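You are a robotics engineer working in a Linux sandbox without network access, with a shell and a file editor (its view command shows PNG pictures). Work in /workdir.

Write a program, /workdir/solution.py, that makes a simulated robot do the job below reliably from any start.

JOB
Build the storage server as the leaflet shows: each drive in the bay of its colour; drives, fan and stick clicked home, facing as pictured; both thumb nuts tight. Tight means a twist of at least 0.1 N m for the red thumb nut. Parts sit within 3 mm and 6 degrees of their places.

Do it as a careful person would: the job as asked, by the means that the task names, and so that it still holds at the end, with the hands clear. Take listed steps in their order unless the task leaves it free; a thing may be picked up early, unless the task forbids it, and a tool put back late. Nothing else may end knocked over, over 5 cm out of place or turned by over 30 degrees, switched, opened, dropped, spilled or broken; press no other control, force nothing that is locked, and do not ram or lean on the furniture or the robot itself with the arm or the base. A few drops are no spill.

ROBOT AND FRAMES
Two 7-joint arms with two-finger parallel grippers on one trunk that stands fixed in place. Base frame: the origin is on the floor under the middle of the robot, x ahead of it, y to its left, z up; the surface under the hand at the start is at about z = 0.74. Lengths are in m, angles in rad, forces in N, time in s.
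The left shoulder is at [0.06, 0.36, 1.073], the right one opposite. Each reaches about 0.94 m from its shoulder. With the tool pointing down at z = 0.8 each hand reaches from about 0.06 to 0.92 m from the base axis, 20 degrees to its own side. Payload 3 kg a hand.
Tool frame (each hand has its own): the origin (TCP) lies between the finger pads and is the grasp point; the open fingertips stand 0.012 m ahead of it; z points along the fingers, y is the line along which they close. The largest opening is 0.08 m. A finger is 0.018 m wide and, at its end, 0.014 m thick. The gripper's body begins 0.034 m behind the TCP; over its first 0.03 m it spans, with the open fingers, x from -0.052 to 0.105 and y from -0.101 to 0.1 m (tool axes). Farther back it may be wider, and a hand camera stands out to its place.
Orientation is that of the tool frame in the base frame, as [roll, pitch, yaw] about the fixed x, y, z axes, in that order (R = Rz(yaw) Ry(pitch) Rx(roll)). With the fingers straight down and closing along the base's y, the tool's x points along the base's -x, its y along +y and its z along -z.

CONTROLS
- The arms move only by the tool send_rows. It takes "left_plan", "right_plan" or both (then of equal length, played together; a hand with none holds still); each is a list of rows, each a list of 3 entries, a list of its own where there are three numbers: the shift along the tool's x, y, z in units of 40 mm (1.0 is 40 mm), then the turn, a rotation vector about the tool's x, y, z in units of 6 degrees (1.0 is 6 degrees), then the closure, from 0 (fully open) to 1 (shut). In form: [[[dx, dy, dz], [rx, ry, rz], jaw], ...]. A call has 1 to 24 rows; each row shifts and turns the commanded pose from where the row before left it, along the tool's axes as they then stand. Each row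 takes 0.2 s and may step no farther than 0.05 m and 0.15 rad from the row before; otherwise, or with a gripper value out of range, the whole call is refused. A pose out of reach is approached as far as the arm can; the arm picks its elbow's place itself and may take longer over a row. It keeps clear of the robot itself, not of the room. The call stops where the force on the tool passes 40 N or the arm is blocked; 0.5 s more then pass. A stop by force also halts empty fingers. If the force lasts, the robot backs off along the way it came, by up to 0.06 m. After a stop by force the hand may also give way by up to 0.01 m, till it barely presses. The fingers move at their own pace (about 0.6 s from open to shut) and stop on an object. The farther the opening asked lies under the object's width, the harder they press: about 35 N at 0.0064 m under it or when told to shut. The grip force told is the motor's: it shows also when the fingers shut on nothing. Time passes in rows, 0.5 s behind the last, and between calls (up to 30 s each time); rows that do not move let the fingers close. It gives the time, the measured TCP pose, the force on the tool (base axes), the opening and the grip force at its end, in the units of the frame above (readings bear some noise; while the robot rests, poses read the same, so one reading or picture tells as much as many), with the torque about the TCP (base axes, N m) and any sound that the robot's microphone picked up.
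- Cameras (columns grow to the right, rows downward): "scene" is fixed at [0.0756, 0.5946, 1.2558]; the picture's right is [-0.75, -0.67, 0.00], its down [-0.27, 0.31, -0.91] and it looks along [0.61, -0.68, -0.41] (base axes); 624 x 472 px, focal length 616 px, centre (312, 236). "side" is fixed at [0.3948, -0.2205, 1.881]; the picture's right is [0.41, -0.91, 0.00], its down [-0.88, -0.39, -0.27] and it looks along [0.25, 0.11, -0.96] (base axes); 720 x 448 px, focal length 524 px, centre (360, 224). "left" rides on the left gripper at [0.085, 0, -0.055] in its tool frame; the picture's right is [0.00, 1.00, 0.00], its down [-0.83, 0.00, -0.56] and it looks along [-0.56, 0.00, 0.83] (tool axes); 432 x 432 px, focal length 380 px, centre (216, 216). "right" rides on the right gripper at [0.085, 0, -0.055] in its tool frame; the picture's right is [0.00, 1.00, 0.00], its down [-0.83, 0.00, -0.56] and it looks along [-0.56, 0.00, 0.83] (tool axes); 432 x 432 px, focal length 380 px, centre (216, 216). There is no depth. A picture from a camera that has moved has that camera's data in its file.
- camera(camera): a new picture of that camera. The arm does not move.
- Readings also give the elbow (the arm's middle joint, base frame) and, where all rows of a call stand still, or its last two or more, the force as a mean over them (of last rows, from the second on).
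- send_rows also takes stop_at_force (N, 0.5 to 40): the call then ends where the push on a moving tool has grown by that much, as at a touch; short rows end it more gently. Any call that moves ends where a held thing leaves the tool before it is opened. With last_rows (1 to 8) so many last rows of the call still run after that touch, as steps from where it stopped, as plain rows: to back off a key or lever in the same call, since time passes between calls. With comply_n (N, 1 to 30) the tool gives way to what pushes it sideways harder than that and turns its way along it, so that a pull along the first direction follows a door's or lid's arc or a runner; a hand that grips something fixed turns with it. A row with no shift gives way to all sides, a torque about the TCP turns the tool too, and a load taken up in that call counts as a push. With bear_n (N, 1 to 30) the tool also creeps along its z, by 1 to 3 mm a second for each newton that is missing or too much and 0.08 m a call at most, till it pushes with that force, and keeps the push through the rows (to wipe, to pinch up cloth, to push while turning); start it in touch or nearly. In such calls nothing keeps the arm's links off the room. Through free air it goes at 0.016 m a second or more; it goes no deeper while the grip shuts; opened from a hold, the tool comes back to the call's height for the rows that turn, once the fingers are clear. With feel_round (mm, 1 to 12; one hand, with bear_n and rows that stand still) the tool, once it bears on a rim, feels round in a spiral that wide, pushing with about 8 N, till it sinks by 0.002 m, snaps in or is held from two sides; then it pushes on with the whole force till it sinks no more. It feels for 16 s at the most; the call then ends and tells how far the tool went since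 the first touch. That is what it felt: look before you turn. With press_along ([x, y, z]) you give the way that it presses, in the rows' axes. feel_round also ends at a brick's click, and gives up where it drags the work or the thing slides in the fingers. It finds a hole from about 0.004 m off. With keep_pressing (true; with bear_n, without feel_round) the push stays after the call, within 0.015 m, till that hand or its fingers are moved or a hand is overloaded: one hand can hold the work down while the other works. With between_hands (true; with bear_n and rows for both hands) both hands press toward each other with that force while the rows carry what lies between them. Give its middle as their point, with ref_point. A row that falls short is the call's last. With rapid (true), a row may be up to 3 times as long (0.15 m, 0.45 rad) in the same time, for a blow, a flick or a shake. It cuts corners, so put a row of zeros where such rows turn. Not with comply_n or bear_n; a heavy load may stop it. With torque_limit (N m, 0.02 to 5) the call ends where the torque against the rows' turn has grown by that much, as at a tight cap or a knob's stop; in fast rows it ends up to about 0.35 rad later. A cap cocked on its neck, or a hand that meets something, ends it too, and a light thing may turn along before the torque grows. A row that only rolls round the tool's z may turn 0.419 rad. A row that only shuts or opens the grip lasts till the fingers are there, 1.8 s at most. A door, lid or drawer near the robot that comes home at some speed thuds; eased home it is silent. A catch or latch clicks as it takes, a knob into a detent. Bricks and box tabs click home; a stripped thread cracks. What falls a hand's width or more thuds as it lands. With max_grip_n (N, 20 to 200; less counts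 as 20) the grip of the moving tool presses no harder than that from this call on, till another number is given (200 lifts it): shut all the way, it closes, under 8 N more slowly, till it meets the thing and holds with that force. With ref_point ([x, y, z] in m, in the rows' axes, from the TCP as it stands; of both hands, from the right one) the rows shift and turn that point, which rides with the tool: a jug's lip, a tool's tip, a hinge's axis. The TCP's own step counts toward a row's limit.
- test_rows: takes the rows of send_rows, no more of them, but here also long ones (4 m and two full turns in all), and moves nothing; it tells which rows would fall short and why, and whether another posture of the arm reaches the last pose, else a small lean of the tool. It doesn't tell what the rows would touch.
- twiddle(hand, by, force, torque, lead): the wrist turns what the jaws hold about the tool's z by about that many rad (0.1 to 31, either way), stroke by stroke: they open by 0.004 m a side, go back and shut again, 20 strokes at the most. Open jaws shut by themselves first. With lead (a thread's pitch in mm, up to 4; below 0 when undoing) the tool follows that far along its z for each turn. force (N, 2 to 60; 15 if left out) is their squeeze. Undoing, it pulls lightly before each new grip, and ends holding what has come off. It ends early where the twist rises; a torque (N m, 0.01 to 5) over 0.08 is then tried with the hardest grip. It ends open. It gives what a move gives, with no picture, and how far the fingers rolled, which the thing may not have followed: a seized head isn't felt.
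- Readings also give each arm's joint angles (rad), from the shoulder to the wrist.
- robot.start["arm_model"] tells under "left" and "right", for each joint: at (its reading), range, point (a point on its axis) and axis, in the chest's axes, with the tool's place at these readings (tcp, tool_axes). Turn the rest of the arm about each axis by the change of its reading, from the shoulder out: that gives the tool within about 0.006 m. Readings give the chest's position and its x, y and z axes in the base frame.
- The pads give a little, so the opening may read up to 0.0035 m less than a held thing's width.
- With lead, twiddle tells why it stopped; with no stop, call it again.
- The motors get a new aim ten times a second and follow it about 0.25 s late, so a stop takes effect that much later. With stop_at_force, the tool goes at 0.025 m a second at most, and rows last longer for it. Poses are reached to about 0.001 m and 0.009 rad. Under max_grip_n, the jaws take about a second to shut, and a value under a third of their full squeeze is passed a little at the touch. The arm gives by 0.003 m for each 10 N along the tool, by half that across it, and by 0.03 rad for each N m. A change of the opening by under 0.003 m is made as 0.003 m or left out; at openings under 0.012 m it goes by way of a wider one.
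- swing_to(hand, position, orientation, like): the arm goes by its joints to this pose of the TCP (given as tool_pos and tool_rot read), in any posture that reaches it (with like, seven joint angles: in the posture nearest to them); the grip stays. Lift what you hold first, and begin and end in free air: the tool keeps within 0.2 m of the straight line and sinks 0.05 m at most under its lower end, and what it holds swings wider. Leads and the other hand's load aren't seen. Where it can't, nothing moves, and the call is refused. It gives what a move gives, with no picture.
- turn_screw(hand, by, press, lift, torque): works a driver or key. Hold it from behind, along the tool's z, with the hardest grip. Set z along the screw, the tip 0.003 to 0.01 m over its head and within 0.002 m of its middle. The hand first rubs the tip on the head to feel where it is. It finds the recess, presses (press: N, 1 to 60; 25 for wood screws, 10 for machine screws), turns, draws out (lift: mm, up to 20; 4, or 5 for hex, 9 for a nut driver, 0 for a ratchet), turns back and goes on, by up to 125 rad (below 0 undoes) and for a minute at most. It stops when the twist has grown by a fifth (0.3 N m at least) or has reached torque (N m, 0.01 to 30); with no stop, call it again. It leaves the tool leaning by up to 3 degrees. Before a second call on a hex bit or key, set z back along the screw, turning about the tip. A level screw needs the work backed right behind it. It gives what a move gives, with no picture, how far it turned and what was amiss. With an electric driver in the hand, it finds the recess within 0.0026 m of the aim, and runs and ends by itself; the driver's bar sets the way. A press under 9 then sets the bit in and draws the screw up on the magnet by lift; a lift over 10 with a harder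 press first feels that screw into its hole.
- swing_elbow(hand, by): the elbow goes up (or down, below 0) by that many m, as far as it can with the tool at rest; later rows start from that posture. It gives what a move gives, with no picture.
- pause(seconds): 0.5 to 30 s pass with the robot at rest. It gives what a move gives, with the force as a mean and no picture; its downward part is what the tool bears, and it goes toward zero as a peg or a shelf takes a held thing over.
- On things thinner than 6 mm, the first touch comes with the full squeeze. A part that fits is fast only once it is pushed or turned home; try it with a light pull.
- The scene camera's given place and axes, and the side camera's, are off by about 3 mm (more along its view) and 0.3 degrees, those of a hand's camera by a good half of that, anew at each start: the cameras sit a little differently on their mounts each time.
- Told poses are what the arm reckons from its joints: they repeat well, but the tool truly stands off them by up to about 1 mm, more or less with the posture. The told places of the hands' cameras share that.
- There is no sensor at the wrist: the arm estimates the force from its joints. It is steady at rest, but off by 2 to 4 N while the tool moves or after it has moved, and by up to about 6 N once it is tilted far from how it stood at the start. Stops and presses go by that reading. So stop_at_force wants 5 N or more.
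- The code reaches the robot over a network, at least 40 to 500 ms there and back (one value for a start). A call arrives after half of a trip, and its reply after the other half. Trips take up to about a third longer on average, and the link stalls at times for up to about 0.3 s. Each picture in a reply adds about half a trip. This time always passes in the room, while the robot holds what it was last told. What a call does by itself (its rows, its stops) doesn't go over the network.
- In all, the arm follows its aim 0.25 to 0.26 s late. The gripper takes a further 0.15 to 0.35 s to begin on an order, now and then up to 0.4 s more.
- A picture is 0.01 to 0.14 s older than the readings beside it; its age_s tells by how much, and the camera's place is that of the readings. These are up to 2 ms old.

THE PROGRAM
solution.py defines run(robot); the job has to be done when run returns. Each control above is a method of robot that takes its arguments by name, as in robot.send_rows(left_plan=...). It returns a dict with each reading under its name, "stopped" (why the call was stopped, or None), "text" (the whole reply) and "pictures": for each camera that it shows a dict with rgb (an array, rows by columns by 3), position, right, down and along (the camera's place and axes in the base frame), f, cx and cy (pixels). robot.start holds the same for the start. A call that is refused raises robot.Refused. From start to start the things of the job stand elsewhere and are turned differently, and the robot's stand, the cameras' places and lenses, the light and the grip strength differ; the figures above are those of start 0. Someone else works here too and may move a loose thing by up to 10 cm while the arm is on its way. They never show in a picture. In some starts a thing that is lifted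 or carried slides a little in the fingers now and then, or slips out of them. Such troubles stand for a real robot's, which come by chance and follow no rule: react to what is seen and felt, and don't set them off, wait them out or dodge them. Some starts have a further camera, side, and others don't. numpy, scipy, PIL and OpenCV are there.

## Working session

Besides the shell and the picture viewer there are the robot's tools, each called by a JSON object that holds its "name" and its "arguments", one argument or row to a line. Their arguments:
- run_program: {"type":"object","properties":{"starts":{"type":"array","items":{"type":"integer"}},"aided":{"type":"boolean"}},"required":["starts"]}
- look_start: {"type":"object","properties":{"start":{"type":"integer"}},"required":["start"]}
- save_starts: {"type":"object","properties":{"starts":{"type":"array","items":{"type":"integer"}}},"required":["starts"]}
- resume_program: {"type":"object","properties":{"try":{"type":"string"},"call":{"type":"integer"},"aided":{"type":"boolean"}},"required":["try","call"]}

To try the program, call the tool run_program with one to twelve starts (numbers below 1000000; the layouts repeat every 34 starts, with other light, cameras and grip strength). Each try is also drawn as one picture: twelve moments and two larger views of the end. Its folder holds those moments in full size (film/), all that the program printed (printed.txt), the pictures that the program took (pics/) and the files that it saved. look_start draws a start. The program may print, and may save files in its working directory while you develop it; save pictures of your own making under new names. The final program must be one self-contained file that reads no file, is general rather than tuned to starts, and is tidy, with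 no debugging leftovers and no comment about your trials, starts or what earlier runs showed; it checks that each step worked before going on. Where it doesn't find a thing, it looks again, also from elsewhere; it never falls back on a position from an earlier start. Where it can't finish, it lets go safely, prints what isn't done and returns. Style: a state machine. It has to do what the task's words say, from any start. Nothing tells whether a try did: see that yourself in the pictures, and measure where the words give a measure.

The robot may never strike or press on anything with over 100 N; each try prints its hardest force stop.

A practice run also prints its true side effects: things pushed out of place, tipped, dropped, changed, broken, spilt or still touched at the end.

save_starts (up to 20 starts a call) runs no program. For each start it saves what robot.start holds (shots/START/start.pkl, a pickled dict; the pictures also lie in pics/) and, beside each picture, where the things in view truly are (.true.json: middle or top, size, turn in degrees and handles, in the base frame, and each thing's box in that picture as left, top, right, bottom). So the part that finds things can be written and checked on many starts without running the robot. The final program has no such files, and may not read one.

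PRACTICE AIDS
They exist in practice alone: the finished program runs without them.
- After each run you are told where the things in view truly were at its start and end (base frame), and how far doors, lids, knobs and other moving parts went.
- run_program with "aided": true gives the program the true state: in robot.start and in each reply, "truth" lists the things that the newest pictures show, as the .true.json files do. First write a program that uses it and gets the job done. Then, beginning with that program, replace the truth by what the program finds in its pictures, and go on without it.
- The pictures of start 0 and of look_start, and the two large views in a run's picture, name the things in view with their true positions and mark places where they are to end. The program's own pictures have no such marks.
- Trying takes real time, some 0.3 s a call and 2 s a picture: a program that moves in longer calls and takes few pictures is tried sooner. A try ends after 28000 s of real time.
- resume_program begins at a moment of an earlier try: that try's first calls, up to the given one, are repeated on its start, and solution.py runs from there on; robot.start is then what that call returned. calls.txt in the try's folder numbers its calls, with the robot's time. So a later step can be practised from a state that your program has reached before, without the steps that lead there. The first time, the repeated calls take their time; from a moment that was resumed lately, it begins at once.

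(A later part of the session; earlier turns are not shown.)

```bash
cd /workdir; wc -l src/*.py; cat src/a_geom.py src/b_arm.py
```

```text
   153 src/a_geom.py
   222 src/b_arm.py
   431 src/c_see.py
   195 src/d_shapes.py
   354 src/e_world.py
   391 src/f_plan.py
   615 src/g_job.py
    95 src/z_dev.py
  2456 total
import contextlib
import enum
import itertools
from collections import namedtuple

import cv2
import numpy as np
from scipy.ndimage import maximum_filter1d
from scipy.sparse import csr_matrix
from scipy.sparse.csgraph import dijkstra
from scipy.spatial.transform import Rotation

MM = 0.001
DEG = np.pi / 180
X, Y, UP = np.eye(3)
BENCH_Z = 0.74
SIDES = ("left", "right")


# ---------------------------------------------------------------- geometry

def frame(position=(0, 0, 0), rotation=None):
    pose = np.eye(4)
    pose[:3, 3] = position
    if rotation is not None:
        pose[:3, :3] = rotation
    return pose


def shift(x=0.0, y=0.0, z=0.0):
    return frame((x, y, z))


def turn(x=0.0, y=0.0, z=0.0):
    """The pose turned by this rotation vector."""
    return frame(rotation=cv2.Rodrigues(np.array([x, y, z], float))[0])


def raised(pose, by, way=UP):
    return shift(*by * way / way[2]) @ pose


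def inverse(pose):
    return frame(-pose[:3, :3].T @ pose[:3, 3], pose[:3, :3].T)


def place(pose, points):
    return np.asarray(points) @ pose[:3, :3].T + pose[:3, 3]


def unit(vectors):
    return vectors / (np.linalg.norm(vectors, axis=-1, keepdims=True) + 1e-12)


def rotation_vector(pose):
    return Rotation.from_matrix(pose[:3, :3]).as_rotvec()


def twist(step):
    return shift(*step[:3]) @ turn(*step[3:])


def untwist(pose):
    return np.r_[pose[:3, 3], rotation_vector(pose)]


def apart(a, b):
    """Distance and angle between two poses."""
    step = untwist(inverse(a) @ b)
    return np.linalg.norm(step[:3]), np.linalg.norm(step[3:])


def heading(pose):
    return np.arctan2(pose[1, 0], pose[0, 0])


def square(pose):
    """Whether one of the pose's axes is upright."""
    return np.abs(pose[2, :3]).max() > np.cos(4 * DEG)


def wrapped(angle):
    return (angle + np.pi) % (2 * np.pi) - np.pi


class Boxes:
    """Oriented boxes: centres, axes (as columns) and half sizes."""

    def __init__(self, centre=(), axes=(), half=()):
        self.centre = np.reshape(centre, (-1, 3))
        self.axes = np.reshape(axes, (-1, 3, 3))
        self.half = np.reshape(half, (-1, 3))

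    @classmethod
    def spanning(cls, spans):
        """Boxes from their x, y and z spans in mm."""
        spans = np.reshape(spans, (-1, 3, 2)) * MM
        return cls(spans.mean(2), [np.eye(3)] * len(spans), np.ptp(spans, axis=2) / 2)

    @classmethod
    def joined(cls, groups):
        groups = [cls(), *groups]
        return cls(*(np.concatenate([getattr(g, key) for g in groups]) for key in ("centre", "axes", "half")))

    def at(self, pose):
        return Boxes(place(pose, self.centre), pose[:3, :3] @ self.axes, self.half)

    def part(self, index):
        return Boxes(self.centre[index], self.axes[index], self.half[index])

    def grown(self, by):
        return Boxes(self.centre, self.axes, np.maximum(self.half + by, 0.1 * MM))

    def corners(self):
        signs = np.array(list(itertools.product((-1, 1), repeat=3)))
        return self.centre[:, None] + np.einsum("bij,bkj->bki", self.axes, signs * self.half[:, None])

    def distance(self, points):
        """Distance from each point to the nearest box."""
        local = np.einsum("bji,pbj->pbi", self.axes, np.asarray(points)[:, None] - self.centre)
        return np.linalg.norm(np.maximum(np.abs(local) - self.half, 0), axis=2).min(1, initial=1.0)

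    def clear_of(self, pose):
        """Whether the pose's origin lies outside all boxes."""
        return self.distance([pose[:3, 3]])[0] > 0

    def hit(self, eye, rays):
        """After how many of its own lengths each ray from the eye meets a box."""
        start = np.float32(np.einsum("bji,bj->ib", self.axes, eye - self.centre))[..., None]
        slope = 1 / (np.float32(self.axes.transpose(2, 0, 1)) @ np.float32(rays.T) + 1e-12)
        middle, half = -start * slope, np.float32(self.half.T)[..., None] * np.abs(slope)
        enter, leave = (middle - half).max(0), (middle + half).min(0)
        return np.where((enter < leave) & (leave > 0), enter, np.inf).min(0, initial=np.inf)

    def gap(self, other):
        """A lower bound of the distance to other boxes, by separating axes; below 0 they overlap."""
        offset = other.centre[None] - self.centre[:, None]
        radii = np.linalg.norm(self.half, axis=1)[:, None] + np.linalg.norm(other.half, axis=1)
        i, j = np.nonzero(np.linalg.norm(offset, axis=2) - radii < 0.05)
        if not len(i):
            return 0.05
        a, b = self.axes[i].transpose(0, 2, 1), other.axes[j].transpose(0, 2, 1)
        crossed = np.cross(a[:, :, None], b[:, None]).reshape(-1, 9, 3)
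        ways = unit(np.concatenate([a, b, crossed, offset[i, j, None]], axis=1))
        reach = (np.abs(ways @ self.axes[i]) @ self.half[i, :, None]
                 + np.abs(ways @ other.axes[j]) @ other.half[j, :, None])
        gaps = (np.abs(ways @ offset[i, j, :, None]) - reach)[..., 0]
        gaps[np.linalg.norm(ways, axis=2) < 0.5] = -1
        return min(0.05, gaps.max(1).min())


def lowest(boxes):
    return boxes.corners()[..., 2].min()


# ---------------------------------------------------------------- the arms

class Trouble(Exception):
    """A step did not work out."""


DOWN = turn(y=np.pi)
CAMERA = shift(0.085, 0, -0.055) @ frame(rotation=np.transpose([[0, 1, 0], [-0.8267, 0, -0.5627], [-0.5627, 0, 0.8267]]))
FULL_OPENING = 0.08
FINGERTIP = 0.012
WRIST = (0, 0, -0.207)
OUT_OF_REACH = "out of reach"


def finger_boxes(opening):
    inner = opening / 2 / MM
    steps = ((9.3, 14.5, -6, 12), (9.5, 17.3, -9, -6), (10, 19.7, -13, -9), (10, 22.6, -18, -13), (10.5, 26.5, -34, -18))
    return Boxes.spanning([[(-half, half), (sign * inner, sign * (inner + thick)), (back, front)]
                           for sign in (-1, 1) for half, thick, back, front in steps])


PALM = Boxes.spanning([[(-22, 22), (-103, 103), (-50, -34)], [(-31, 31), (-103, 103), (-110, -50)],
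                       [(-52, -30), (-16, 16), (-83, -45)], [(78, 108), (-16, 16), (-85, -48)],
                       [(30, 90), (-16, 16), (-100, -68)], [(-44, 44), (-44, 44), (-290, -110)]])


def rod(start, end, radius):
    along = unit(end - start)
    across = unit(np.cross(along, UP + 1e-3))
    axes = np.transpose([along, across, np.cross(along, across)])
    return Boxes((start + end) / 2, axes, [np.linalg.norm(end - start) / 2 + radius, radius, radius])


class Chain:
    """Kinematics of one arm, for many poses at once."""

    def __init__(self, model, chest, side):
        self.rest = np.array(model["at"])
        self.low, self.high = np.transpose(model["range"]) + [[0.08], [-0.08]]
        self.low[3] = 0.75
        self.points = place(chest, model["point"])
        self.axes = unit(np.array(model["axis"])) @ chest[:3, :3].T
        self.tool = chest @ frame(model["tcp"], Rotation.from_matrix(np.transpose(model["tool_axes"])).as_matrix())
        self.sign = 1 if side == "right" else -1

    def forward(self, joints):
        """Tool poses, joint points and joint axes."""
        moved = np.tile(np.eye(4), (len(joints), 1, 1))
        points, axes = [], []
        for point, axis, angle in zip(self.points, self.axes, (joints - self.rest).T):
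            points.append(moved[:, :3, :3] @ point + moved[:, :3, 3])
            axes.append(moved[:, :3, :3] @ axis)
            step = np.tile(np.eye(4), (len(joints), 1, 1))
            step[:, :3, :3] = Rotation.from_rotvec(angle[:, None] * axis).as_matrix()
            step[:, :3, 3] = point - step[:, :3, :3] @ point
            moved = moved @ step
        return moved @ self.tool, np.stack(points, 1), np.stack(axes, 1)

    def bearing(self, pose):
        wrist = place(pose, WRIST) - self.points[0]
        return np.arctan2(wrist[1], wrist[0])

    def split(self, pose):
        """Position, lean from straight down, and spin counted within the last joint's range."""
        axis = np.cross(-UP, pose[:3, 2])
        lean = unit(axis) * np.arctan2(np.linalg.norm(axis), -pose[2, 2])
        middle = self.bearing(pose) + self.sign * np.pi / 4
        spin = middle + wrapped(heading(turn(*-lean) @ pose @ DOWN) - middle)
        return np.r_[pose[:3, 3], lean[:2], spin]

    @staticmethod
    def merge(parts):
        return shift(*parts[:3]) @ turn(*parts[3:5]) @ turn(z=parts[5]) @ DOWN

    def span(self, start, goal):
        """The parts of both poses, such that the tool turns from one to the other the way round that the wrist can."""
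        first, last = self.split(start), self.split(goal)
        if apart(start, goal)[1] < 0.3:
            last[5] = first[5] + wrapped(last[5] - first[5])
        return first, last

    def turning(self, start, goal):
        change = np.subtract(*self.span(start, goal))
        return np.linalg.norm(change[3:5]) + abs(change[5])

    def between(self, start, goal, step):
        """Poses from start to goal, no farther apart than the step."""
        count = int(max(apart(start, goal)[0] / step, self.turning(start, goal) / min(3.5 * step, 0.14))) + 1
        return [self.merge(parts) for parts in np.linspace(*self.span(start, goal), count + 1)[1:]]

    def solve(self, poses):
        """Joint angles with the elbow up, and a strain that is infinite for poses out of reach."""
        goals = np.array(poses)
        bearing = np.array([self.bearing(pose) for pose in poses])
        spin = np.array([self.split(pose)[5] for pose in poses])
        joints = np.tile([0, 0.4, 0, 1.6, 0, 1.0, 0], (len(goals), 1))
        joints[:, 0], joints[:, 6] = self.sign * bearing, self.sign * (bearing - spin)
        for gain in [0.3] * 14 + [0.0] * 6:
            joints = np.clip(joints, self.low, self.high)
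            tools, points, axes = self.forward(joints)
            error = np.c_[goals[:, :3, 3] - tools[:, :3, 3],
                          0.2 * Rotation.from_matrix(goals[:, :3, :3] @ tools[:, :3, :3].transpose(0, 2, 1)).as_rotvec()]
            slope = np.concatenate([np.cross(axes, tools[:, None, :3, 3] - points), 0.2 * axes], axis=2)
            pull = -gain * joints * [0, 0, 1, 0, 0.3, 0, 0]
            rest = error - np.einsum("njk,nj->nk", slope, pull)
            solved = np.linalg.solve(slope.transpose(0, 2, 1) @ slope + 2e-4 * np.eye(6), rest[..., None])
            joints = joints + np.clip(pull + (slope @ solved)[..., 0], -0.4, 0.4)
        room = np.minimum(joints - self.low, self.high - joints)
        strain = np.exp(-np.maximum(room, 0) / 0.25).sum(1)
        return joints, np.where(np.linalg.norm(error, axis=1) < 1.5 * MM, strain, np.inf)

    def links(self, joints):
        """Boxes round the upper arm, forearm and wrist, for each set of joint angles."""
        tools, points, _ = self.forward(joints)
        return [Boxes.joined([rod(p[1], p[3], 0.065), rod(p[3], p[4], 0.055), rod(p[4], place(tool, WRIST), 0.045)])
                for tool, p in zip(tools, points)]

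    def wrist_gaps(self, joints, obstacles):
        """How far the wrist and the fork on its inner side stay from the obstacles."""
        _, points, axes = self.forward(joints)
        inward, back = self.sign * axes[:, 5], unit(points[:, 3] - points[:, 4])
        balls = ((-0.01, 0, 0.052), (0.04, 0, 0.052), (0.085, 0, 0.046), (0.08, 0.07, 0.046), (0.06, 0.13, 0.05), (0.01, 0.19, 0.06))
        return np.min([obstacles.distance(points[:, 4] + aside * inward + behind * back) - radius for aside, behind, radius in balls], 0)


class Link:
    """The robot and its newest readings."""

    def __init__(self, robot):
        self.robot = robot
        self.readings = dict(robot.start)
        self.clicked = False

    def call(self, control, **arguments):
        try:
            reply = getattr(self.robot, control)(**arguments)
        except self.robot.Refused as refusal:
            raise Trouble(f"{control} was refused: {refusal}") from refusal
        self.readings.update(reply)
        self.clicked |= "snap" in reply["text"]
        return reply


class Arm:
    """One arm: its readings, its room in space and its plain moves."""

    def __init__(self, link, side):
        self.link, self.side = link, side
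        start = link.readings
        chest = frame(start["chest position"], np.transpose(start["chest axes"]))
        self.chain = Chain(start["arm_model"][side], chest, side)
        self.opening = min(self.gap, FULL_OPENING)
        self.camera_offset = None
        self.exact = None
        self.width = 0.0
        self.way_out = UP

    def reading(self, name):
        return np.array(self.link.readings[f"{self.side}_{name}"], float)

    @property
    def pose(self):
        """The tool's pose: as the newest picture tells it, which is the finer measure, until the arm moves."""
        if self.exact is not None:
            return self.exact
        return frame(self.reading("tool_pos"), Rotation.from_euler("xyz", self.reading("tool_rot")).as_matrix())

    @property
    def gap(self):
        return float(self.reading("finger_gap"))

    @property
    def empty(self):
        """Whether the jaws have shut farther than the thing that they held would let them."""
        return self.gap < max(self.width - 4 * MM, 0.4 * self.width)

    @property
    def wandered(self):
        """How far the upper arm has rolled away from the posture with the elbow up, for which paths are planned."""
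        return abs(self.reading("joint angles")[2] - self.chain.solve([self.pose])[0][0, 2])

    def hand(self, opening=None):
        """Boxes round the hand, in the tool frame."""
        return Boxes.joined([PALM, finger_boxes(self.gap if opening is None else opening)])

    def body(self):
        return Boxes.joined([self.hand().at(self.pose), *self.chain.links(self.reading("joint angles")[None])])

    def send(self, steps, **options):
        """Sends steps given in the tool frame, and returns the reply."""
        closure = float(np.clip(1 - self.opening / FULL_OPENING, 0, 1))
        rows = [[(step[:3] / 0.04).tolist(), (step[3:] / (6 * DEG)).tolist(), closure] for step in map(untwist, steps)]
        self.exact = None
        return self.link.call("send_rows", **{f"{self.side}_plan": rows}, **options)

    def follow(self, poses, **options):
        """Runs through the poses, and returns why it was stopped, if it was."""
        steps = [inverse(a) @ b for a, b in zip([self.pose, *poses], poses)]
        for first in range(0, len(steps), 24):
            stopped = self.send(steps[first:first + 24], **options)["stopped"]
            if stopped:
                return stopped
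            if apart(self.pose, poses[:first + 24][-1])[0] > 0.02:
                return OUT_OF_REACH
        return None

    def creep(self, corners, force):
        """Goes slowly from corner to corner, and stops where the push grows by this force."""
        corners = [self.pose, *corners]
        return self.follow([pose for a, b in zip(corners, corners[1:]) for pose in self.chain.between(a, b, 2 * MM) + [b]], stop_at_force=force)

    def straighten(self):
        """Swings into the posture with the elbow up. The hand must be in free air."""
        position, orientation, like = self.reading("tool_pos"), self.reading("tool_rot"), self.chain.solve([self.pose])[0][0]
        self.exact = None
        self.link.call("swing_to", hand=self.side, position=position.tolist(), orientation=orientation.tolist(), like=like.tolist())

    def set_opening(self, opening, **options):
        self.opening = opening
        return self.send([np.eye(4)] * 2, **options)
```

```bash
cd /workdir; cat src/c_see.py
```

```text
# ---------------------------------------------------------------- seeing

HUES = {"red": (0, 11), "orange": (24, 11), "yellow": (48, 13), "green": (138, 35), "blue": (214, 22), "purple": (264, 22)}
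COLOURS = (*HUES, "dull", "dark", "grey", "light", "beige", "any")
RANDOM = np.random.default_rng(0)


def soft(value):
    return 0.5 + 0.5 * np.tanh(value)


def sample(image, pixels):
    """The image's values at these pixel places, of any leading shape."""
    flat = np.float32(pixels).reshape(-1, 2)
    grid = np.resize(flat, (len(flat) // 1024 + 1, 1024, 2))
    values = cv2.remap(image, grid, None, cv2.INTER_LINEAR, borderMode=cv2.BORDER_REPLICATE)
    return values.reshape(-1, *image.shape[2:])[:len(flat)].reshape(*pixels.shape[:-1], *image.shape[2:])


def line_field(image, floor):
    """For each pixel a complex number that grows with an edge's contrast, up to 1, and turns twice as fast as the edge."""
    slope = cv2.Scharr(image, -1, 1, 0, scale=1 / 32) + 1j * cv2.Scharr(image, -1, 0, 1, scale=1 / 32)
    return -(slope ** 2).sum(2) / ((np.abs(slope) ** 2).sum(2) + floor ** 2)


def camera_pose(picture):
    axes = np.transpose([picture["right"], picture["down"], picture["along"]])
    return frame(picture["position"], Rotation.from_matrix(axes).as_matrix())


class View:
    """A picture with its camera, its colour maps, its gradients and what blocks its sight."""

    def __init__(self, picture, camera, blockers):
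        self.camera, self.focal = camera, picture["f"]
        self.centre = np.array([picture["cx"], picture["cy"]]) - 0.5
        self.blockers = blockers
        rgb = cv2.GaussianBlur(np.float32(picture["rgb"]), (0, 0), 0.7) + 4
        self.size = np.array(rgb.shape[1::-1])
        plain = rgb[(np.ptp(rgb, axis=2) < 0.3 * rgb.max(2)) & (rgb.max(2) >= np.percentile(rgb.max(2), 35))]
        if len(plain):
            rgb /= np.median(plain / plain.mean(1, keepdims=True), axis=0) * np.median(plain)
        self.colours = self.colour_maps(rgb)
        self.root = np.sqrt(rgb)
        self.slopes = [cv2.Scharr(self.root, -1, *order, scale=1 / 32) for order in ((1, 0), (0, 1))]

    @property
    def eye(self):
        return self.camera[:3, 3]

    @staticmethod
    def colour_maps(rgb):
        hue, saturation, value = cv2.split(cv2.cvtColor(rgb, cv2.COLOR_RGB2HSV))
        vivid = soft((saturation - 0.33) / 0.07) * soft((value - 0.22) / 0.06)
        maps = [vivid * soft((width - np.abs((hue - middle + 180) % 360 - 180)) / 4) for middle, width in HUES.values()]
        dark, grey = soft((0.6 - value) / 0.12), soft((0.76 - value) / 0.06)
        red, green, blue = cv2.split(cv2.GaussianBlur(rgb, (0, 0), 1.0))
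        warm, light = soft(((red + green) / (2 * blue) - 1.045) / 0.035), (1 - vivid) * (1 - dark)
        return np.dstack([*maps, 1 - vivid, (1 - vivid) * dark, (1 - vivid) * grey, light, light * warm, np.ones_like(dark)])

    def project(self, points):
        local = (points - self.eye) @ self.camera[:3, :3]
        depth = np.maximum(local[..., 2], 1e-3)
        return self.centre + self.focal * local[..., :2] / depth[..., None], depth

    def rays(self, pixels):
        return np.c_[(pixels - self.centre) / self.focal, np.ones(len(pixels))] @ self.camera[:3, :3].T

    def frames(self, pixels, margin=3):
        return ((pixels > margin) & (pixels < self.size - 1 - margin)).all(-1)

    def colour_at(self, pixels, colours):
        column, row = np.moveaxis(np.clip(np.rint(pixels), 0, self.size - 1).astype(int), -1, 0)
        return self.colours[row, column, colours]

    def open_depth(self, others):
        """How far the sight is free, for every fourth pixel."""
        columns, rows = np.meshgrid(*(np.arange(0, size + 4, 4) for size in self.size))
        rays = self.rays(np.c_[columns.ravel(), rows.ravel()])
        return Boxes.joined([self.blockers, others.grown(3 * MM)]).hit(self.eye, rays).reshape(rows.shape)

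    def reaches(self, pixels, depth, free):
        """Which places lie in the picture, within its free depth."""
        column, row = np.moveaxis(np.rint(np.clip(pixels, 0, self.size) / 4).astype(int), -1, 0)
        return self.frames(pixels) & (free[row, column] > depth - 2 * MM)

    def shows(self, points, normals, blockers):
        """Which surface points lie in the picture, face the camera and are not hidden."""
        shown = self.frames(self.project(points)[0]) & ((unit(self.eye - points) * normals).sum(1) > 0.06)
        shown[shown] = Boxes.joined([self.blockers, blockers]).hit(self.eye, points[shown] - self.eye) > 1
        return shown


class Shape:
    """A thing's model in its own frame, built from parts given in mm."""

    def __init__(self, colour="any", lean=0.15 * DEG):
        self.colour, self.lean = colour, lean
        self.solid, self.opaque = Boxes(), Boxes()
        self.edges, self.spots = np.zeros((0, 11)), np.zeros((0, 7))

    def middle(self, pose):
        """A level frame in the middle of the thing."""
        corners = self.solid.corners().reshape(-1, 3)
        return frame(place(pose, (corners.min(0) + corners.max(0)) / 2))

    def doubt(self, distance, askew=False):
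        """The spread for a thing at rest whose place is known to about this distance."""
        size, lean = np.linalg.norm(self.solid.corners()[..., :2], axis=2).max(), 7 * DEG if askew else self.lean
        return [distance, distance, min(0.02 * size, 1.2 * MM) + lean * size, lean, lean, min(distance / size, 0.2)]

    def upper_spots(self, pose):
        """A choice of the coloured spots that do not face down in this pose, in the base frame."""
        spots = np.c_[place(pose, self.spots[:, :3]), self.spots[:, 3:6] @ pose[:3, :3].T, self.spots[:, 6]]
        spots = spots[(spots[:, 5] > -0.1) & (self.opaque.distance(self.spots[:, :3]) > 0)]
        kinds = [spots[spots[:, 6] == kind] for kind in np.unique(spots[:, 6])]
        return np.concatenate([kind[np.argsort(np.arange(len(kind)) * 0.618 % 1 - 0.6 * kind[:, 5])[:30]]
                               for kind in kinds if len(kinds) == 1 or COLOURS[int(kind[0, 6])] != "any"])

    def add_edges(self, points, tangents, normal, colour, girth=0.0):
        """Edge points whose colour lies to the left of the tangent, seen from outside."""
        ways = [np.broadcast_to(way, points.shape) for way in (tangents, normal)]
        rest = np.tile([COLOURS.index(colour), girth * MM], (len(points), 1))
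        self.edges = np.r_[self.edges, np.hstack([points * MM, *ways, rest])]

    def add_spots(self, points, normal, colour):
        self.spots = np.r_[self.spots, np.c_[points * MM, np.tile([*normal, COLOURS.index(colour)], (len(points), 1))]]

    def line(self, start, end, normal, colour, girth=0.0, trim=0.5):
        way = np.subtract(end, start, dtype=float)
        length = np.linalg.norm(way)
        if length > 2 * trim + 2:
            count = int(1.3 * np.sqrt(length)) + 1
            along = trim + (np.arange(count) + 0.5) / count * (length - 2 * trim)
            self.add_edges(start + along[:, None] * way / length, way / length, normal, colour, girth)

    def quad(self, corners, normal, colour, trim=0.5):
        corners = np.array(corners, float)
        if np.cross(corners[1] - corners[0], corners[3] - corners[0]) @ normal < 0:
            corners = corners[::-1]
        for start, end in zip(corners, np.roll(corners, -1, 0)):
            self.line(start, end, normal, colour, trim=trim)
        a, b = corners[1] - corners[0], corners[3] - corners[0]
        counts = [int(np.sqrt(np.linalg.norm(side)) / 1.8) + 1 for side in (a, b)]
        self.add_spots(np.array([corners[0] + (i + 0.5) / counts[0] * a + (j + 0.5) / counts[1] * b
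                                 for i, j in np.ndindex(*counts)]), normal, colour)

    def face(self, spans, axis, sign, colour, trim=0.5):
        """The face of the box with these spans that looks along an axis."""
        u, v = (axis + 1) % 3, (axis + 2) % 3
        corners = np.full((4, 3), float(spans[axis][int(sign > 0)]))
        corners[:, u], corners[:, v] = np.take(spans[u], [0, 1, 1, 0]), np.take(spans[v], [0, 0, 1, 1])
        self.quad(corners, sign * np.eye(3)[axis], colour, trim)

    def block(self, spans, inset=0.0):
        """Room that the thing takes; less the inset, it also hides what lies behind."""
        self.solid = Boxes.joined([self.solid, Boxes.spanning(spans)])
        if inset is not None:
            self.opaque = Boxes.joined([self.opaque, Boxes.spanning(spans).grown(-(0.1 + np.array(inset)) * MM)])

    def box(self, x, y, z, colour, trim=0.5, bevel=0.0, clear=False):
        self.block((x, y, z), None if clear else bevel * 0.7)
        outer = np.array([x, y, z], float)
        inner = outer + [bevel, -bevel]
        for axis, sign in itertools.product(range(3), (-1, 1)):
            self.face(np.where(np.arange(3)[:, None] == axis, outer, inner), axis, sign, colour, trim)
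        for axis, signs in itertools.product(range(3) if bevel else (), itertools.product((-1, 1), repeat=2)):
            a, b = (sign * np.eye(3)[(axis + k) % 3] for k, sign in zip((1, 2), signs))
            middle, half = inner.mean(1), np.ptp(inner, axis=1) / 2
            ends = [middle + (a + b + sign * np.eye(3)[axis]) * half for sign in (-1, 1)]
            self.quad([ends[0] + bevel * a, ends[1] + bevel * a, ends[1] + bevel * b, ends[0] + bevel * b], unit(a + b), colour)

    def pocket(self, x, y, half, z, wall, colour, mouth):
        """A walled slot round the place x, y."""
        self.box((x - half[0], x + half[0]), (y - half[1], y + half[1]), z, colour)
        self.face([(x - half[0] + wall, x + half[0] - wall), (y - half[1] + wall, y + half[1] - wall), z], 2, 1, mouth)

    def disc(self, centre, radius, colour, axis=2, sign=1, rim=False):
        normal, u = sign * np.eye(3)[axis], np.eye(3)[(axis + 1) % 3]
        angles = np.linspace(0, 2 * np.pi, 4 * int(1.6 * np.sqrt(radius)) + 4, endpoint=False)[:, None]
        outward = np.cos(angles) * u + np.sin(angles) * np.cross(normal, u)
        self.add_edges(centre + radius * outward, np.cross(normal, outward), normal, colour)
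        self.add_spots(centre + 0.55 * radius * outward[::2], normal, colour)
        if rim:
            self.add_edges(centre + radius * outward, np.cross(outward, normal), outward, colour)

    def cylinder(self, x, y, z, radius, colour):
        self.block(((x - radius, x + radius), (y - radius, y + radius), z), (0.32 * radius, 0.32 * radius, 0))
        for sign in (-1, 1):
            self.disc((x, y, z[sign > 0]), radius, colour, sign=sign, rim=sign < 0)
            self.line((x, y, z[sign > 0]), (x, y, z[sign < 0]), (0, 0, 0), colour, girth=radius)


def edges_in_sight(shape, pose, view, others):
    """The points, tangents and colours of those edges that the view shows."""
    edges = shape.edges
    points, tangents, normals = place(pose, edges[:, :3]), edges[:, 3:6] @ pose[:3, :3].T, edges[:, 6:9] @ pose[:3, :3].T
    to_eye = unit(view.eye - points)
    normals = np.where(edges[:, 10:] > 0, to_eye, normals)
    points = points + edges[:, 10:] * unit(np.cross(tangents, to_eye))
    shown = view.shows(points, normals, Boxes.joined([others, shape.opaque.at(pose)]))
    shown &= np.linalg.norm(np.cross(tangents, to_eye), axis=1) > 0.15
    return points[shown], tangents[shown], edges[shown, 9].astype(int)


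def edge_evidence(shape, pose, view, others, about, spread):
    """For each edge point in sight: how it moves across itself with the pose, and the picture's edges near it."""
    points, tangents, colours = edges_in_sight(shape, pose, view, others)
    pixels, depth = view.project(points)
    along = unit(view.project(points + MM * tangents)[0] - pixels)
    outward = np.c_[-along[:, 1], along[:, 0]]
    gradient = np.c_[view.focal * outward, -(outward * (pixels - view.centre)).sum(1)] / depth[:, None]
    gradient = gradient @ view.camera[:3, :3].T @ about[:3, :3]
    moves = np.c_[gradient, np.cross(place(inverse(about), points), gradient)] * spread
    reach = int(np.clip(2.5 * np.linalg.norm(moves, axis=1).max(initial=0), 5, 60))
    offsets = np.arange(-reach, reach + 0.1, 0.5)
    line = pixels[:, None] + offsets[:, None] * outward[:, None]
    du, dv = (sum(sample(slope, line + side * along[:, None]) for side in (-1.5, 0, 1.5)) / 3 for slope in view.slopes)
    across = np.linalg.norm(du * outward[:, None, :1] + dv * outward[:, None, 1:], axis=2)
    aslant = np.linalg.norm(du * along[:, None, :1] + dv * along[:, None, 1:], axis=2)
    before, here, after = across[:, :-2], across[:, 1:-1], across[:, 2:]
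    clear = np.maximum(here - 1.5 * aslant[:, 1:-1], 0) ** 2
    inside = view.colour_at(line[:, 1:-1] - 1.8 * outward[:, None], colours[:, None])
    weights = clear / (clear + 0.02 ** 2) * (0.2 + 0.8 * inside) * (here > before) * (here >= after) * view.frames(line[:, 1:-1], 1)
    places = offsets[1:-1] + 0.25 * np.clip((after - before) / (2 * here - before - after + 1e-9), -1, 1)
    best = np.argsort(-weights * np.exp(-(offsets[1:-1] / reach) ** 2), axis=1)[:, :6]
    return moves, np.take_along_axis(places, best, 1), np.take_along_axis(weights, best, 1)


def anneal(score, width, rounds, count):
    """The best of ever narrower random trials of six unit-spread numbers."""
    elite = np.zeros((1, 6))
    for _ in range(rounds):
        trials = np.r_[elite, elite[RANDOM.integers(len(elite), size=count)] + width * RANDOM.normal(size=(count, 6))]
        elite = trials[np.argsort(-score(trials, width))[:count // 16]]
        width *= 0.62
    return elite[0]


def fit(shape, pose, views, others, about, spread):
    """Lays the model's edges on those in the pictures. The pose may err by spread in the frame about.

    Returns the pose and the share of the edges that were found."""
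    spread, total = np.array(spread), np.zeros(6)
    result, share = pose, 0.0
    for width, rounds in ((1.0, 7), (0.25, 4), (0.05, 0)):
        evidence = [edge_evidence(shape, result, view, others, about, spread) for view in views]
        moves, places, weights = (np.float32(np.concatenate(part)) for part in zip(*evidence))
        if len(moves) < 8:
            return pose, 0.0
        lever = np.linalg.norm(moves, axis=1)
        firmness = 0.004 * len(moves)

        def score(trials, width):
            misses = (np.float32(trials) @ moves.T)[:, None] - places.T
            blur = np.maximum(0.4 * width * lever, 0.9)
            return (weights.T / (1 + (misses / blur) ** 2)).max(1).sum(1) - firmness * ((total + trials) ** 2).sum(1)

        step = anneal(score, width, rounds, 400)
        for _ in range(8):
            misses = places - (moves @ step)[:, None]
            pull = weights * np.exp(-misses ** 2 / 1.6)
            pull *= pull / (pull.sum(1, keepdims=True) + 1e-9)
            step += np.linalg.solve((moves.T * pull.sum(1)) @ moves + firmness * np.eye(6),
                                    moves.T @ (pull * misses).sum(1) - firmness * (total + step))
        share = float((weights * np.exp(-misses ** 2 / 3)).max(1).mean())
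        total += step
        result = about @ twist(total * spread) @ inverse(about) @ pose
    return result, share


def colour_match(spots, turns, places, views, depths, expected=False):
    """How well the pictures bear out a thing's colours, for many poses given by their turns and places.

    Faces seen at a glancing angle may glare and count little. Unless the thing is expected there, its first colour has to be in sight."""
    points = spots[:, :3] @ turns.transpose(0, 2, 1) + places[:, None]
    normals = spots[:, 3:6] @ turns.transpose(0, 2, 1)
    colours = spots[:, 6].astype(int)
    agree, seen = np.zeros((2, *points.shape[:2]))
    for view, free in zip(views, depths):
        pixels, depth = view.project(points)
        weight = np.clip(4 * (unit(view.eye - points) * normals).sum(2) - 0.7, 0, 1) * view.reaches(pixels, depth, free)
        agree += weight * view.colour_at(pixels, colours)
        seen += weight
    kinds = colours[:, None] == np.unique(colours)
    in_sight = np.minimum(seen, 1) @ kinds / kinds.sum(0)
    borne, trust = (agree @ kinds) / (seen @ kinds + 1e-6), in_sight / (in_sight + 0.15) + 1e-6
    return np.exp(np.average(np.log(0.05 + borne), 1, trust)) * (trust.max(1) if expected else trust[:, 0])


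def colour_guesses(shape, rest, views, taken, depths):
    """Poses, lying in the way rest, that put the thing's colours where the pictures show them."""
    spots, level = shape.upper_spots(rest), lowest(shape.solid.at(rest)) + 5 * MM
    colour = COLOURS.index(shape.colour)
    anchors = spots[spots[:, 6] == colour]
    anchors = anchors[anchors[:, 5] >= anchors[:, 5].max() - 0.5]

    def match(trials):
        turns = Rotation.from_rotvec(trials[:, 2:] * UP).as_matrix()
        free = taken.distance(np.c_[trials[:, :2], np.full(len(trials), level)]) > 0
        return colour_match(spots, turns, np.c_[trials[:, :2], np.zeros(len(trials))], views, depths) * (1 + free)

    seeds = [np.array([[0.7, 0, 0]])]
    for view, free in zip(views, depths):
        pixels = np.argwhere(view.colours[..., colour] > 0.7)[:, ::-1]
        if len(pixels):
            pixels = pixels[RANDOM.integers(len(pixels), size=4000)]
            rays, anchor = view.rays(pixels), anchors[RANDOM.integers(len(anchors), size=len(pixels))]
            depth = (anchor[:, 2] - view.eye[2]) / rays[:, 2]
            yaw = RANDOM.uniform(-np.pi, np.pi, len(pixels))
            offset = (anchor[:, 0] + 1j * anchor[:, 1]) * np.exp(1j * yaw)
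            trials = np.c_[view.eye[:2] + depth[:, None] * rays[:, :2] - np.c_[offset.real, offset.imag], yaw]
            seeds.append(trials[(depth > 0) & (depth < 1) & view.reaches(pixels, depth, free)][:1200])
    seeds = np.concatenate(seeds)
    seeds = seeds[np.argsort(-match(seeds))]
    size = np.linalg.norm(spots[:, :2], axis=1).max()
    scale = np.array([0.12 * size + 2 * MM] * 2 + [0.5])
    guesses = []
    while len(seeds) and len(guesses) < 5:
        seed = seeds[0]
        best = seed + scale * anneal(lambda trials, _: match(seed + scale * trials[:, :3]), 1.0, 7, 200)[:3]
        guesses.append(shift(*best[:2]) @ turn(z=best[2]) @ rest)
        seeds = seeds[np.linalg.norm(seeds[:, None, :2] - [seed[:2], best[:2]], axis=2).min(1) > 0.6 * size + 5 * MM]
    return guesses


def unexplained(view, colour, known, others, free):
    """The picture's lines that are no edges of the known things, and its free depth without their patches of this colour."""
    drawn, free = np.zeros((*view.size[::-1], 2), np.float32), free.copy()
    for shape, pose in known:
        points, tangents, _ = edges_in_sight(shape, pose, view, others)
        for start, end in zip(*(view.project(points + side * tangents)[0] for side in (-6 * MM, 6 * MM))):
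            doubled = np.exp(2j * np.arctan2(*(end - start)[::-1]))
            cv2.line(drawn, np.int32(start + 0.5), np.int32(end + 0.5), (doubled.real, doubled.imag), 4)
        for pixel, depth in zip(*view.project(place(pose, shape.spots[shape.spots[:, 6] == colour, :3]))):
            cv2.circle(free, np.int32(pixel / 4 + 0.5), int(9 * MM * view.focal / depth / 4) + 1, 0, -1)
    lines = line_field(view.root, 0.02)
    lines = np.dstack([lines.real, lines.imag])
    return lines * ((drawn * unit(lines)).sum(2, keepdims=True) < 0.7), free


def tumbled_guesses(shape, views, depths, known, others):
    """Poses of any lean at which the thing accounts for colours and lines that the known things don't."""
    colour = COLOURS.index(shape.colour)
    lines, depths = zip(*(unexplained(view, colour, known, others, free) for view, free in zip(views, depths)))
    spots, edges = (RANDOM.permutation(part[shape.opaque.distance(part[:, :3]) > 0])[:count]
                    for part, count in ((shape.spots[shape.spots[:, 6] == colour], 50), (shape.edges, 140)))
    hub, middle, corners = spots[:, :3].mean(0), shape.middle(np.eye(4))[:3, 3], shape.solid.corners().reshape(-1, 3)
    size = np.linalg.norm(corners - hub, axis=1).max()

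    def support(points, normals):
        """For each view: the pixels of these points, and which of them are in sight."""
        for view, free in zip(views, depths):
            pixels, depth = view.project(points)
            yield view, pixels, (((view.eye - points) * normals).sum(-1) > 0.1 * depth) & view.reaches(pixels, depth, free)

    def colouring(points, normals):
        return sum(seen * (view.colour_at(pixels, colour) - 0.5) for view, pixels, seen in support(points, normals))

    def score(turns, places, width):
        turns = turns.as_matrix().transpose(0, 2, 1)
        marks = colouring((spots[:, :3] - hub) @ turns + places[:, None], spots[:, 3:6] @ turns).mean(1)
        points, tangents, blur = (edges[:, :3] - hub) @ turns + places[:, None], edges[:, 3:6] @ turns, 1 + 4 * width
        for field, (view, pixels, seen) in zip(lines, support(points, edges[:, 6:9] @ turns)):
            u, v = np.moveaxis(unit(view.project(points + MM * tangents)[0] - pixels), -1, 0)
            found = sample(cv2.GaussianBlur(field, (0, 0), blur) * blur, pixels)
            marks += 2 * (seen * (np.clip(found[..., 0] * (u * u - v * v) + found[..., 1] * 2 * u * v, 0, 1) - 0.1)).mean(1)
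        sunk = BENCH_Z - ((corners - hub) @ turns[..., 2:]).min((1, 2)) - places[:, 2]
        return marks - np.maximum(sunk / size - 0.2 * width, 0) - (others.distance(places + (middle - hub) @ turns) == 0)

    places = [np.array([[0.7, 0, BENCH_Z]])]
    for view, free in zip(views, depths):
        pixels = np.argwhere(view.colours[..., colour] > 0.6)[:, ::-1]
        rays = view.rays(RANDOM.permutation(pixels[view.reaches(pixels, 0.05, free)])[:1500].repeat(10, 0))
        places.append(view.eye + rays * (BENCH_Z + RANDOM.uniform(0, 0.17, (len(rays), 1)) - view.eye[2]) / rays[:, 2:])
    places = np.concatenate(places)
    odds = np.exp(4 * colouring(places, UP))
    places, turns = places[RANDOM.choice(len(places), 8000, p=odds / odds.sum())], Rotation.random(8000, RANDOM)
    places -= turns.apply(RANDOM.choice(spots[:, :3], 8000) - hub)
    brood = 1
    for width in 0.85 ** np.arange(18):
        marks = score(turns, places, width).reshape(-1, brood)
        leaders = (marks.argmax(1) + brood * np.arange(len(marks)))[np.argsort(-marks.max(1))[:int(12 + 500 * width ** 3)]]
        guesses = [frame(places[leader], turns[leader].as_matrix()) @ shift(*-hub) for leader in leaders[:5]]
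        brood = 3000 // len(leaders)
        noise = width * RANDOM.normal(size=(len(leaders) * brood, 6)) * np.tile(np.linspace(0, 1, brood), len(leaders))[:, None]
        turns, places = Rotation.from_rotvec(0.3 * noise[:, :3]) * turns[leaders.repeat(brood)], places[leaders.repeat(brood)] + 0.08 * size * noise[:, 3:]
    return guesses


def outline_guesses(shape, yaws, views, depths):
    """Poses that put the thing's lowest edges on straight lines of the bench top as seen from above."""
    cell = 2.5 * MM
    grid = np.stack(np.meshgrid(np.arange(0.35, 1.2, cell), np.arange(-0.85, 0.7, cell), [BENCH_Z + 2 * MM], indexing="ij"), -1)[:, :, 0]
    lines, seen = 0j, 1e-3
    for view, free in zip(views, depths):
        pixels, depth = view.project(grid)
        shown = cv2.erode(np.uint8(view.reaches(pixels, depth, free)), np.ones((5, 5)))
        lines, seen = lines - shown * line_field(sample(view.root, pixels), 0.01).conj(), seen + shown
    lines = lines / seen
    edges = shape.edges[(np.abs(shape.edges[:, 2]) < 5 * MM) & (np.abs(shape.edges[:, 5]) < 0.1)]
    points, tangents = edges[:, 0] + 1j * edges[:, 1], edges[:, 3] + 1j * edges[:, 4]
    reach = int(np.abs(points).max() / cell) + 1
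    scores = []
    for yaw in yaws:
        cells = np.rint(points * np.exp(1j * yaw) / cell) + reach * (1 + 1j)
        pattern = np.zeros((2 * reach + 1,) * 2, complex)
        np.add.at(pattern, (cells.real.astype(int), cells.imag.astype(int)), (tangents * np.exp(1j * yaw)) ** 2)
        scores.append(sum(cv2.filter2D(np.float32(part(lines)), -1, np.float32(part(pattern)), borderType=cv2.BORDER_CONSTANT)
                          for part in (np.real, np.imag)))
    best, which = np.max(scores, 0), np.argmax(scores, 0)
    peaks = np.argwhere(best == cv2.dilate(best, np.ones((15, 15))))
    peaks = sorted(map(tuple, peaks), key=lambda peak: -best[peak])[:5]
    return [shift(*grid[peak][:2], BENCH_Z) @ turn(z=yaws[which[peak]]) for peak in peaks]


def likeness(shape, pose, views, depths, expected=True):
    return colour_match(shape.upper_spots(pose), np.eye(3)[None], np.zeros((1, 3)), views, depths, expected)[0]


def best_fit(shape, guesses, views, others, depths, expected, fallen):
    """Fits the likeliest guesses. Returns the best pose and its mark from 0 to 1."""
    ranked = sorted(((likeness(shape, pose, views, depths, expected), pose) for pose in guesses), key=lambda guess: -guess[0])
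    results = [(None, 0.0)]
    for (value, guess), askew in itertools.product(ranked[:5], {False, fallen}):
        if value > 0.8 * ranked[0][0]:
            pose, share = fit(shape, guess, views, others, shape.middle(guess), shape.doubt(5 * MM, askew))
            results.append((pose, float(np.sqrt(likeness(shape, pose, views, depths, expected) * share)) - 0.05 * askew))
    return max(results, key=lambda result: result[1])
```

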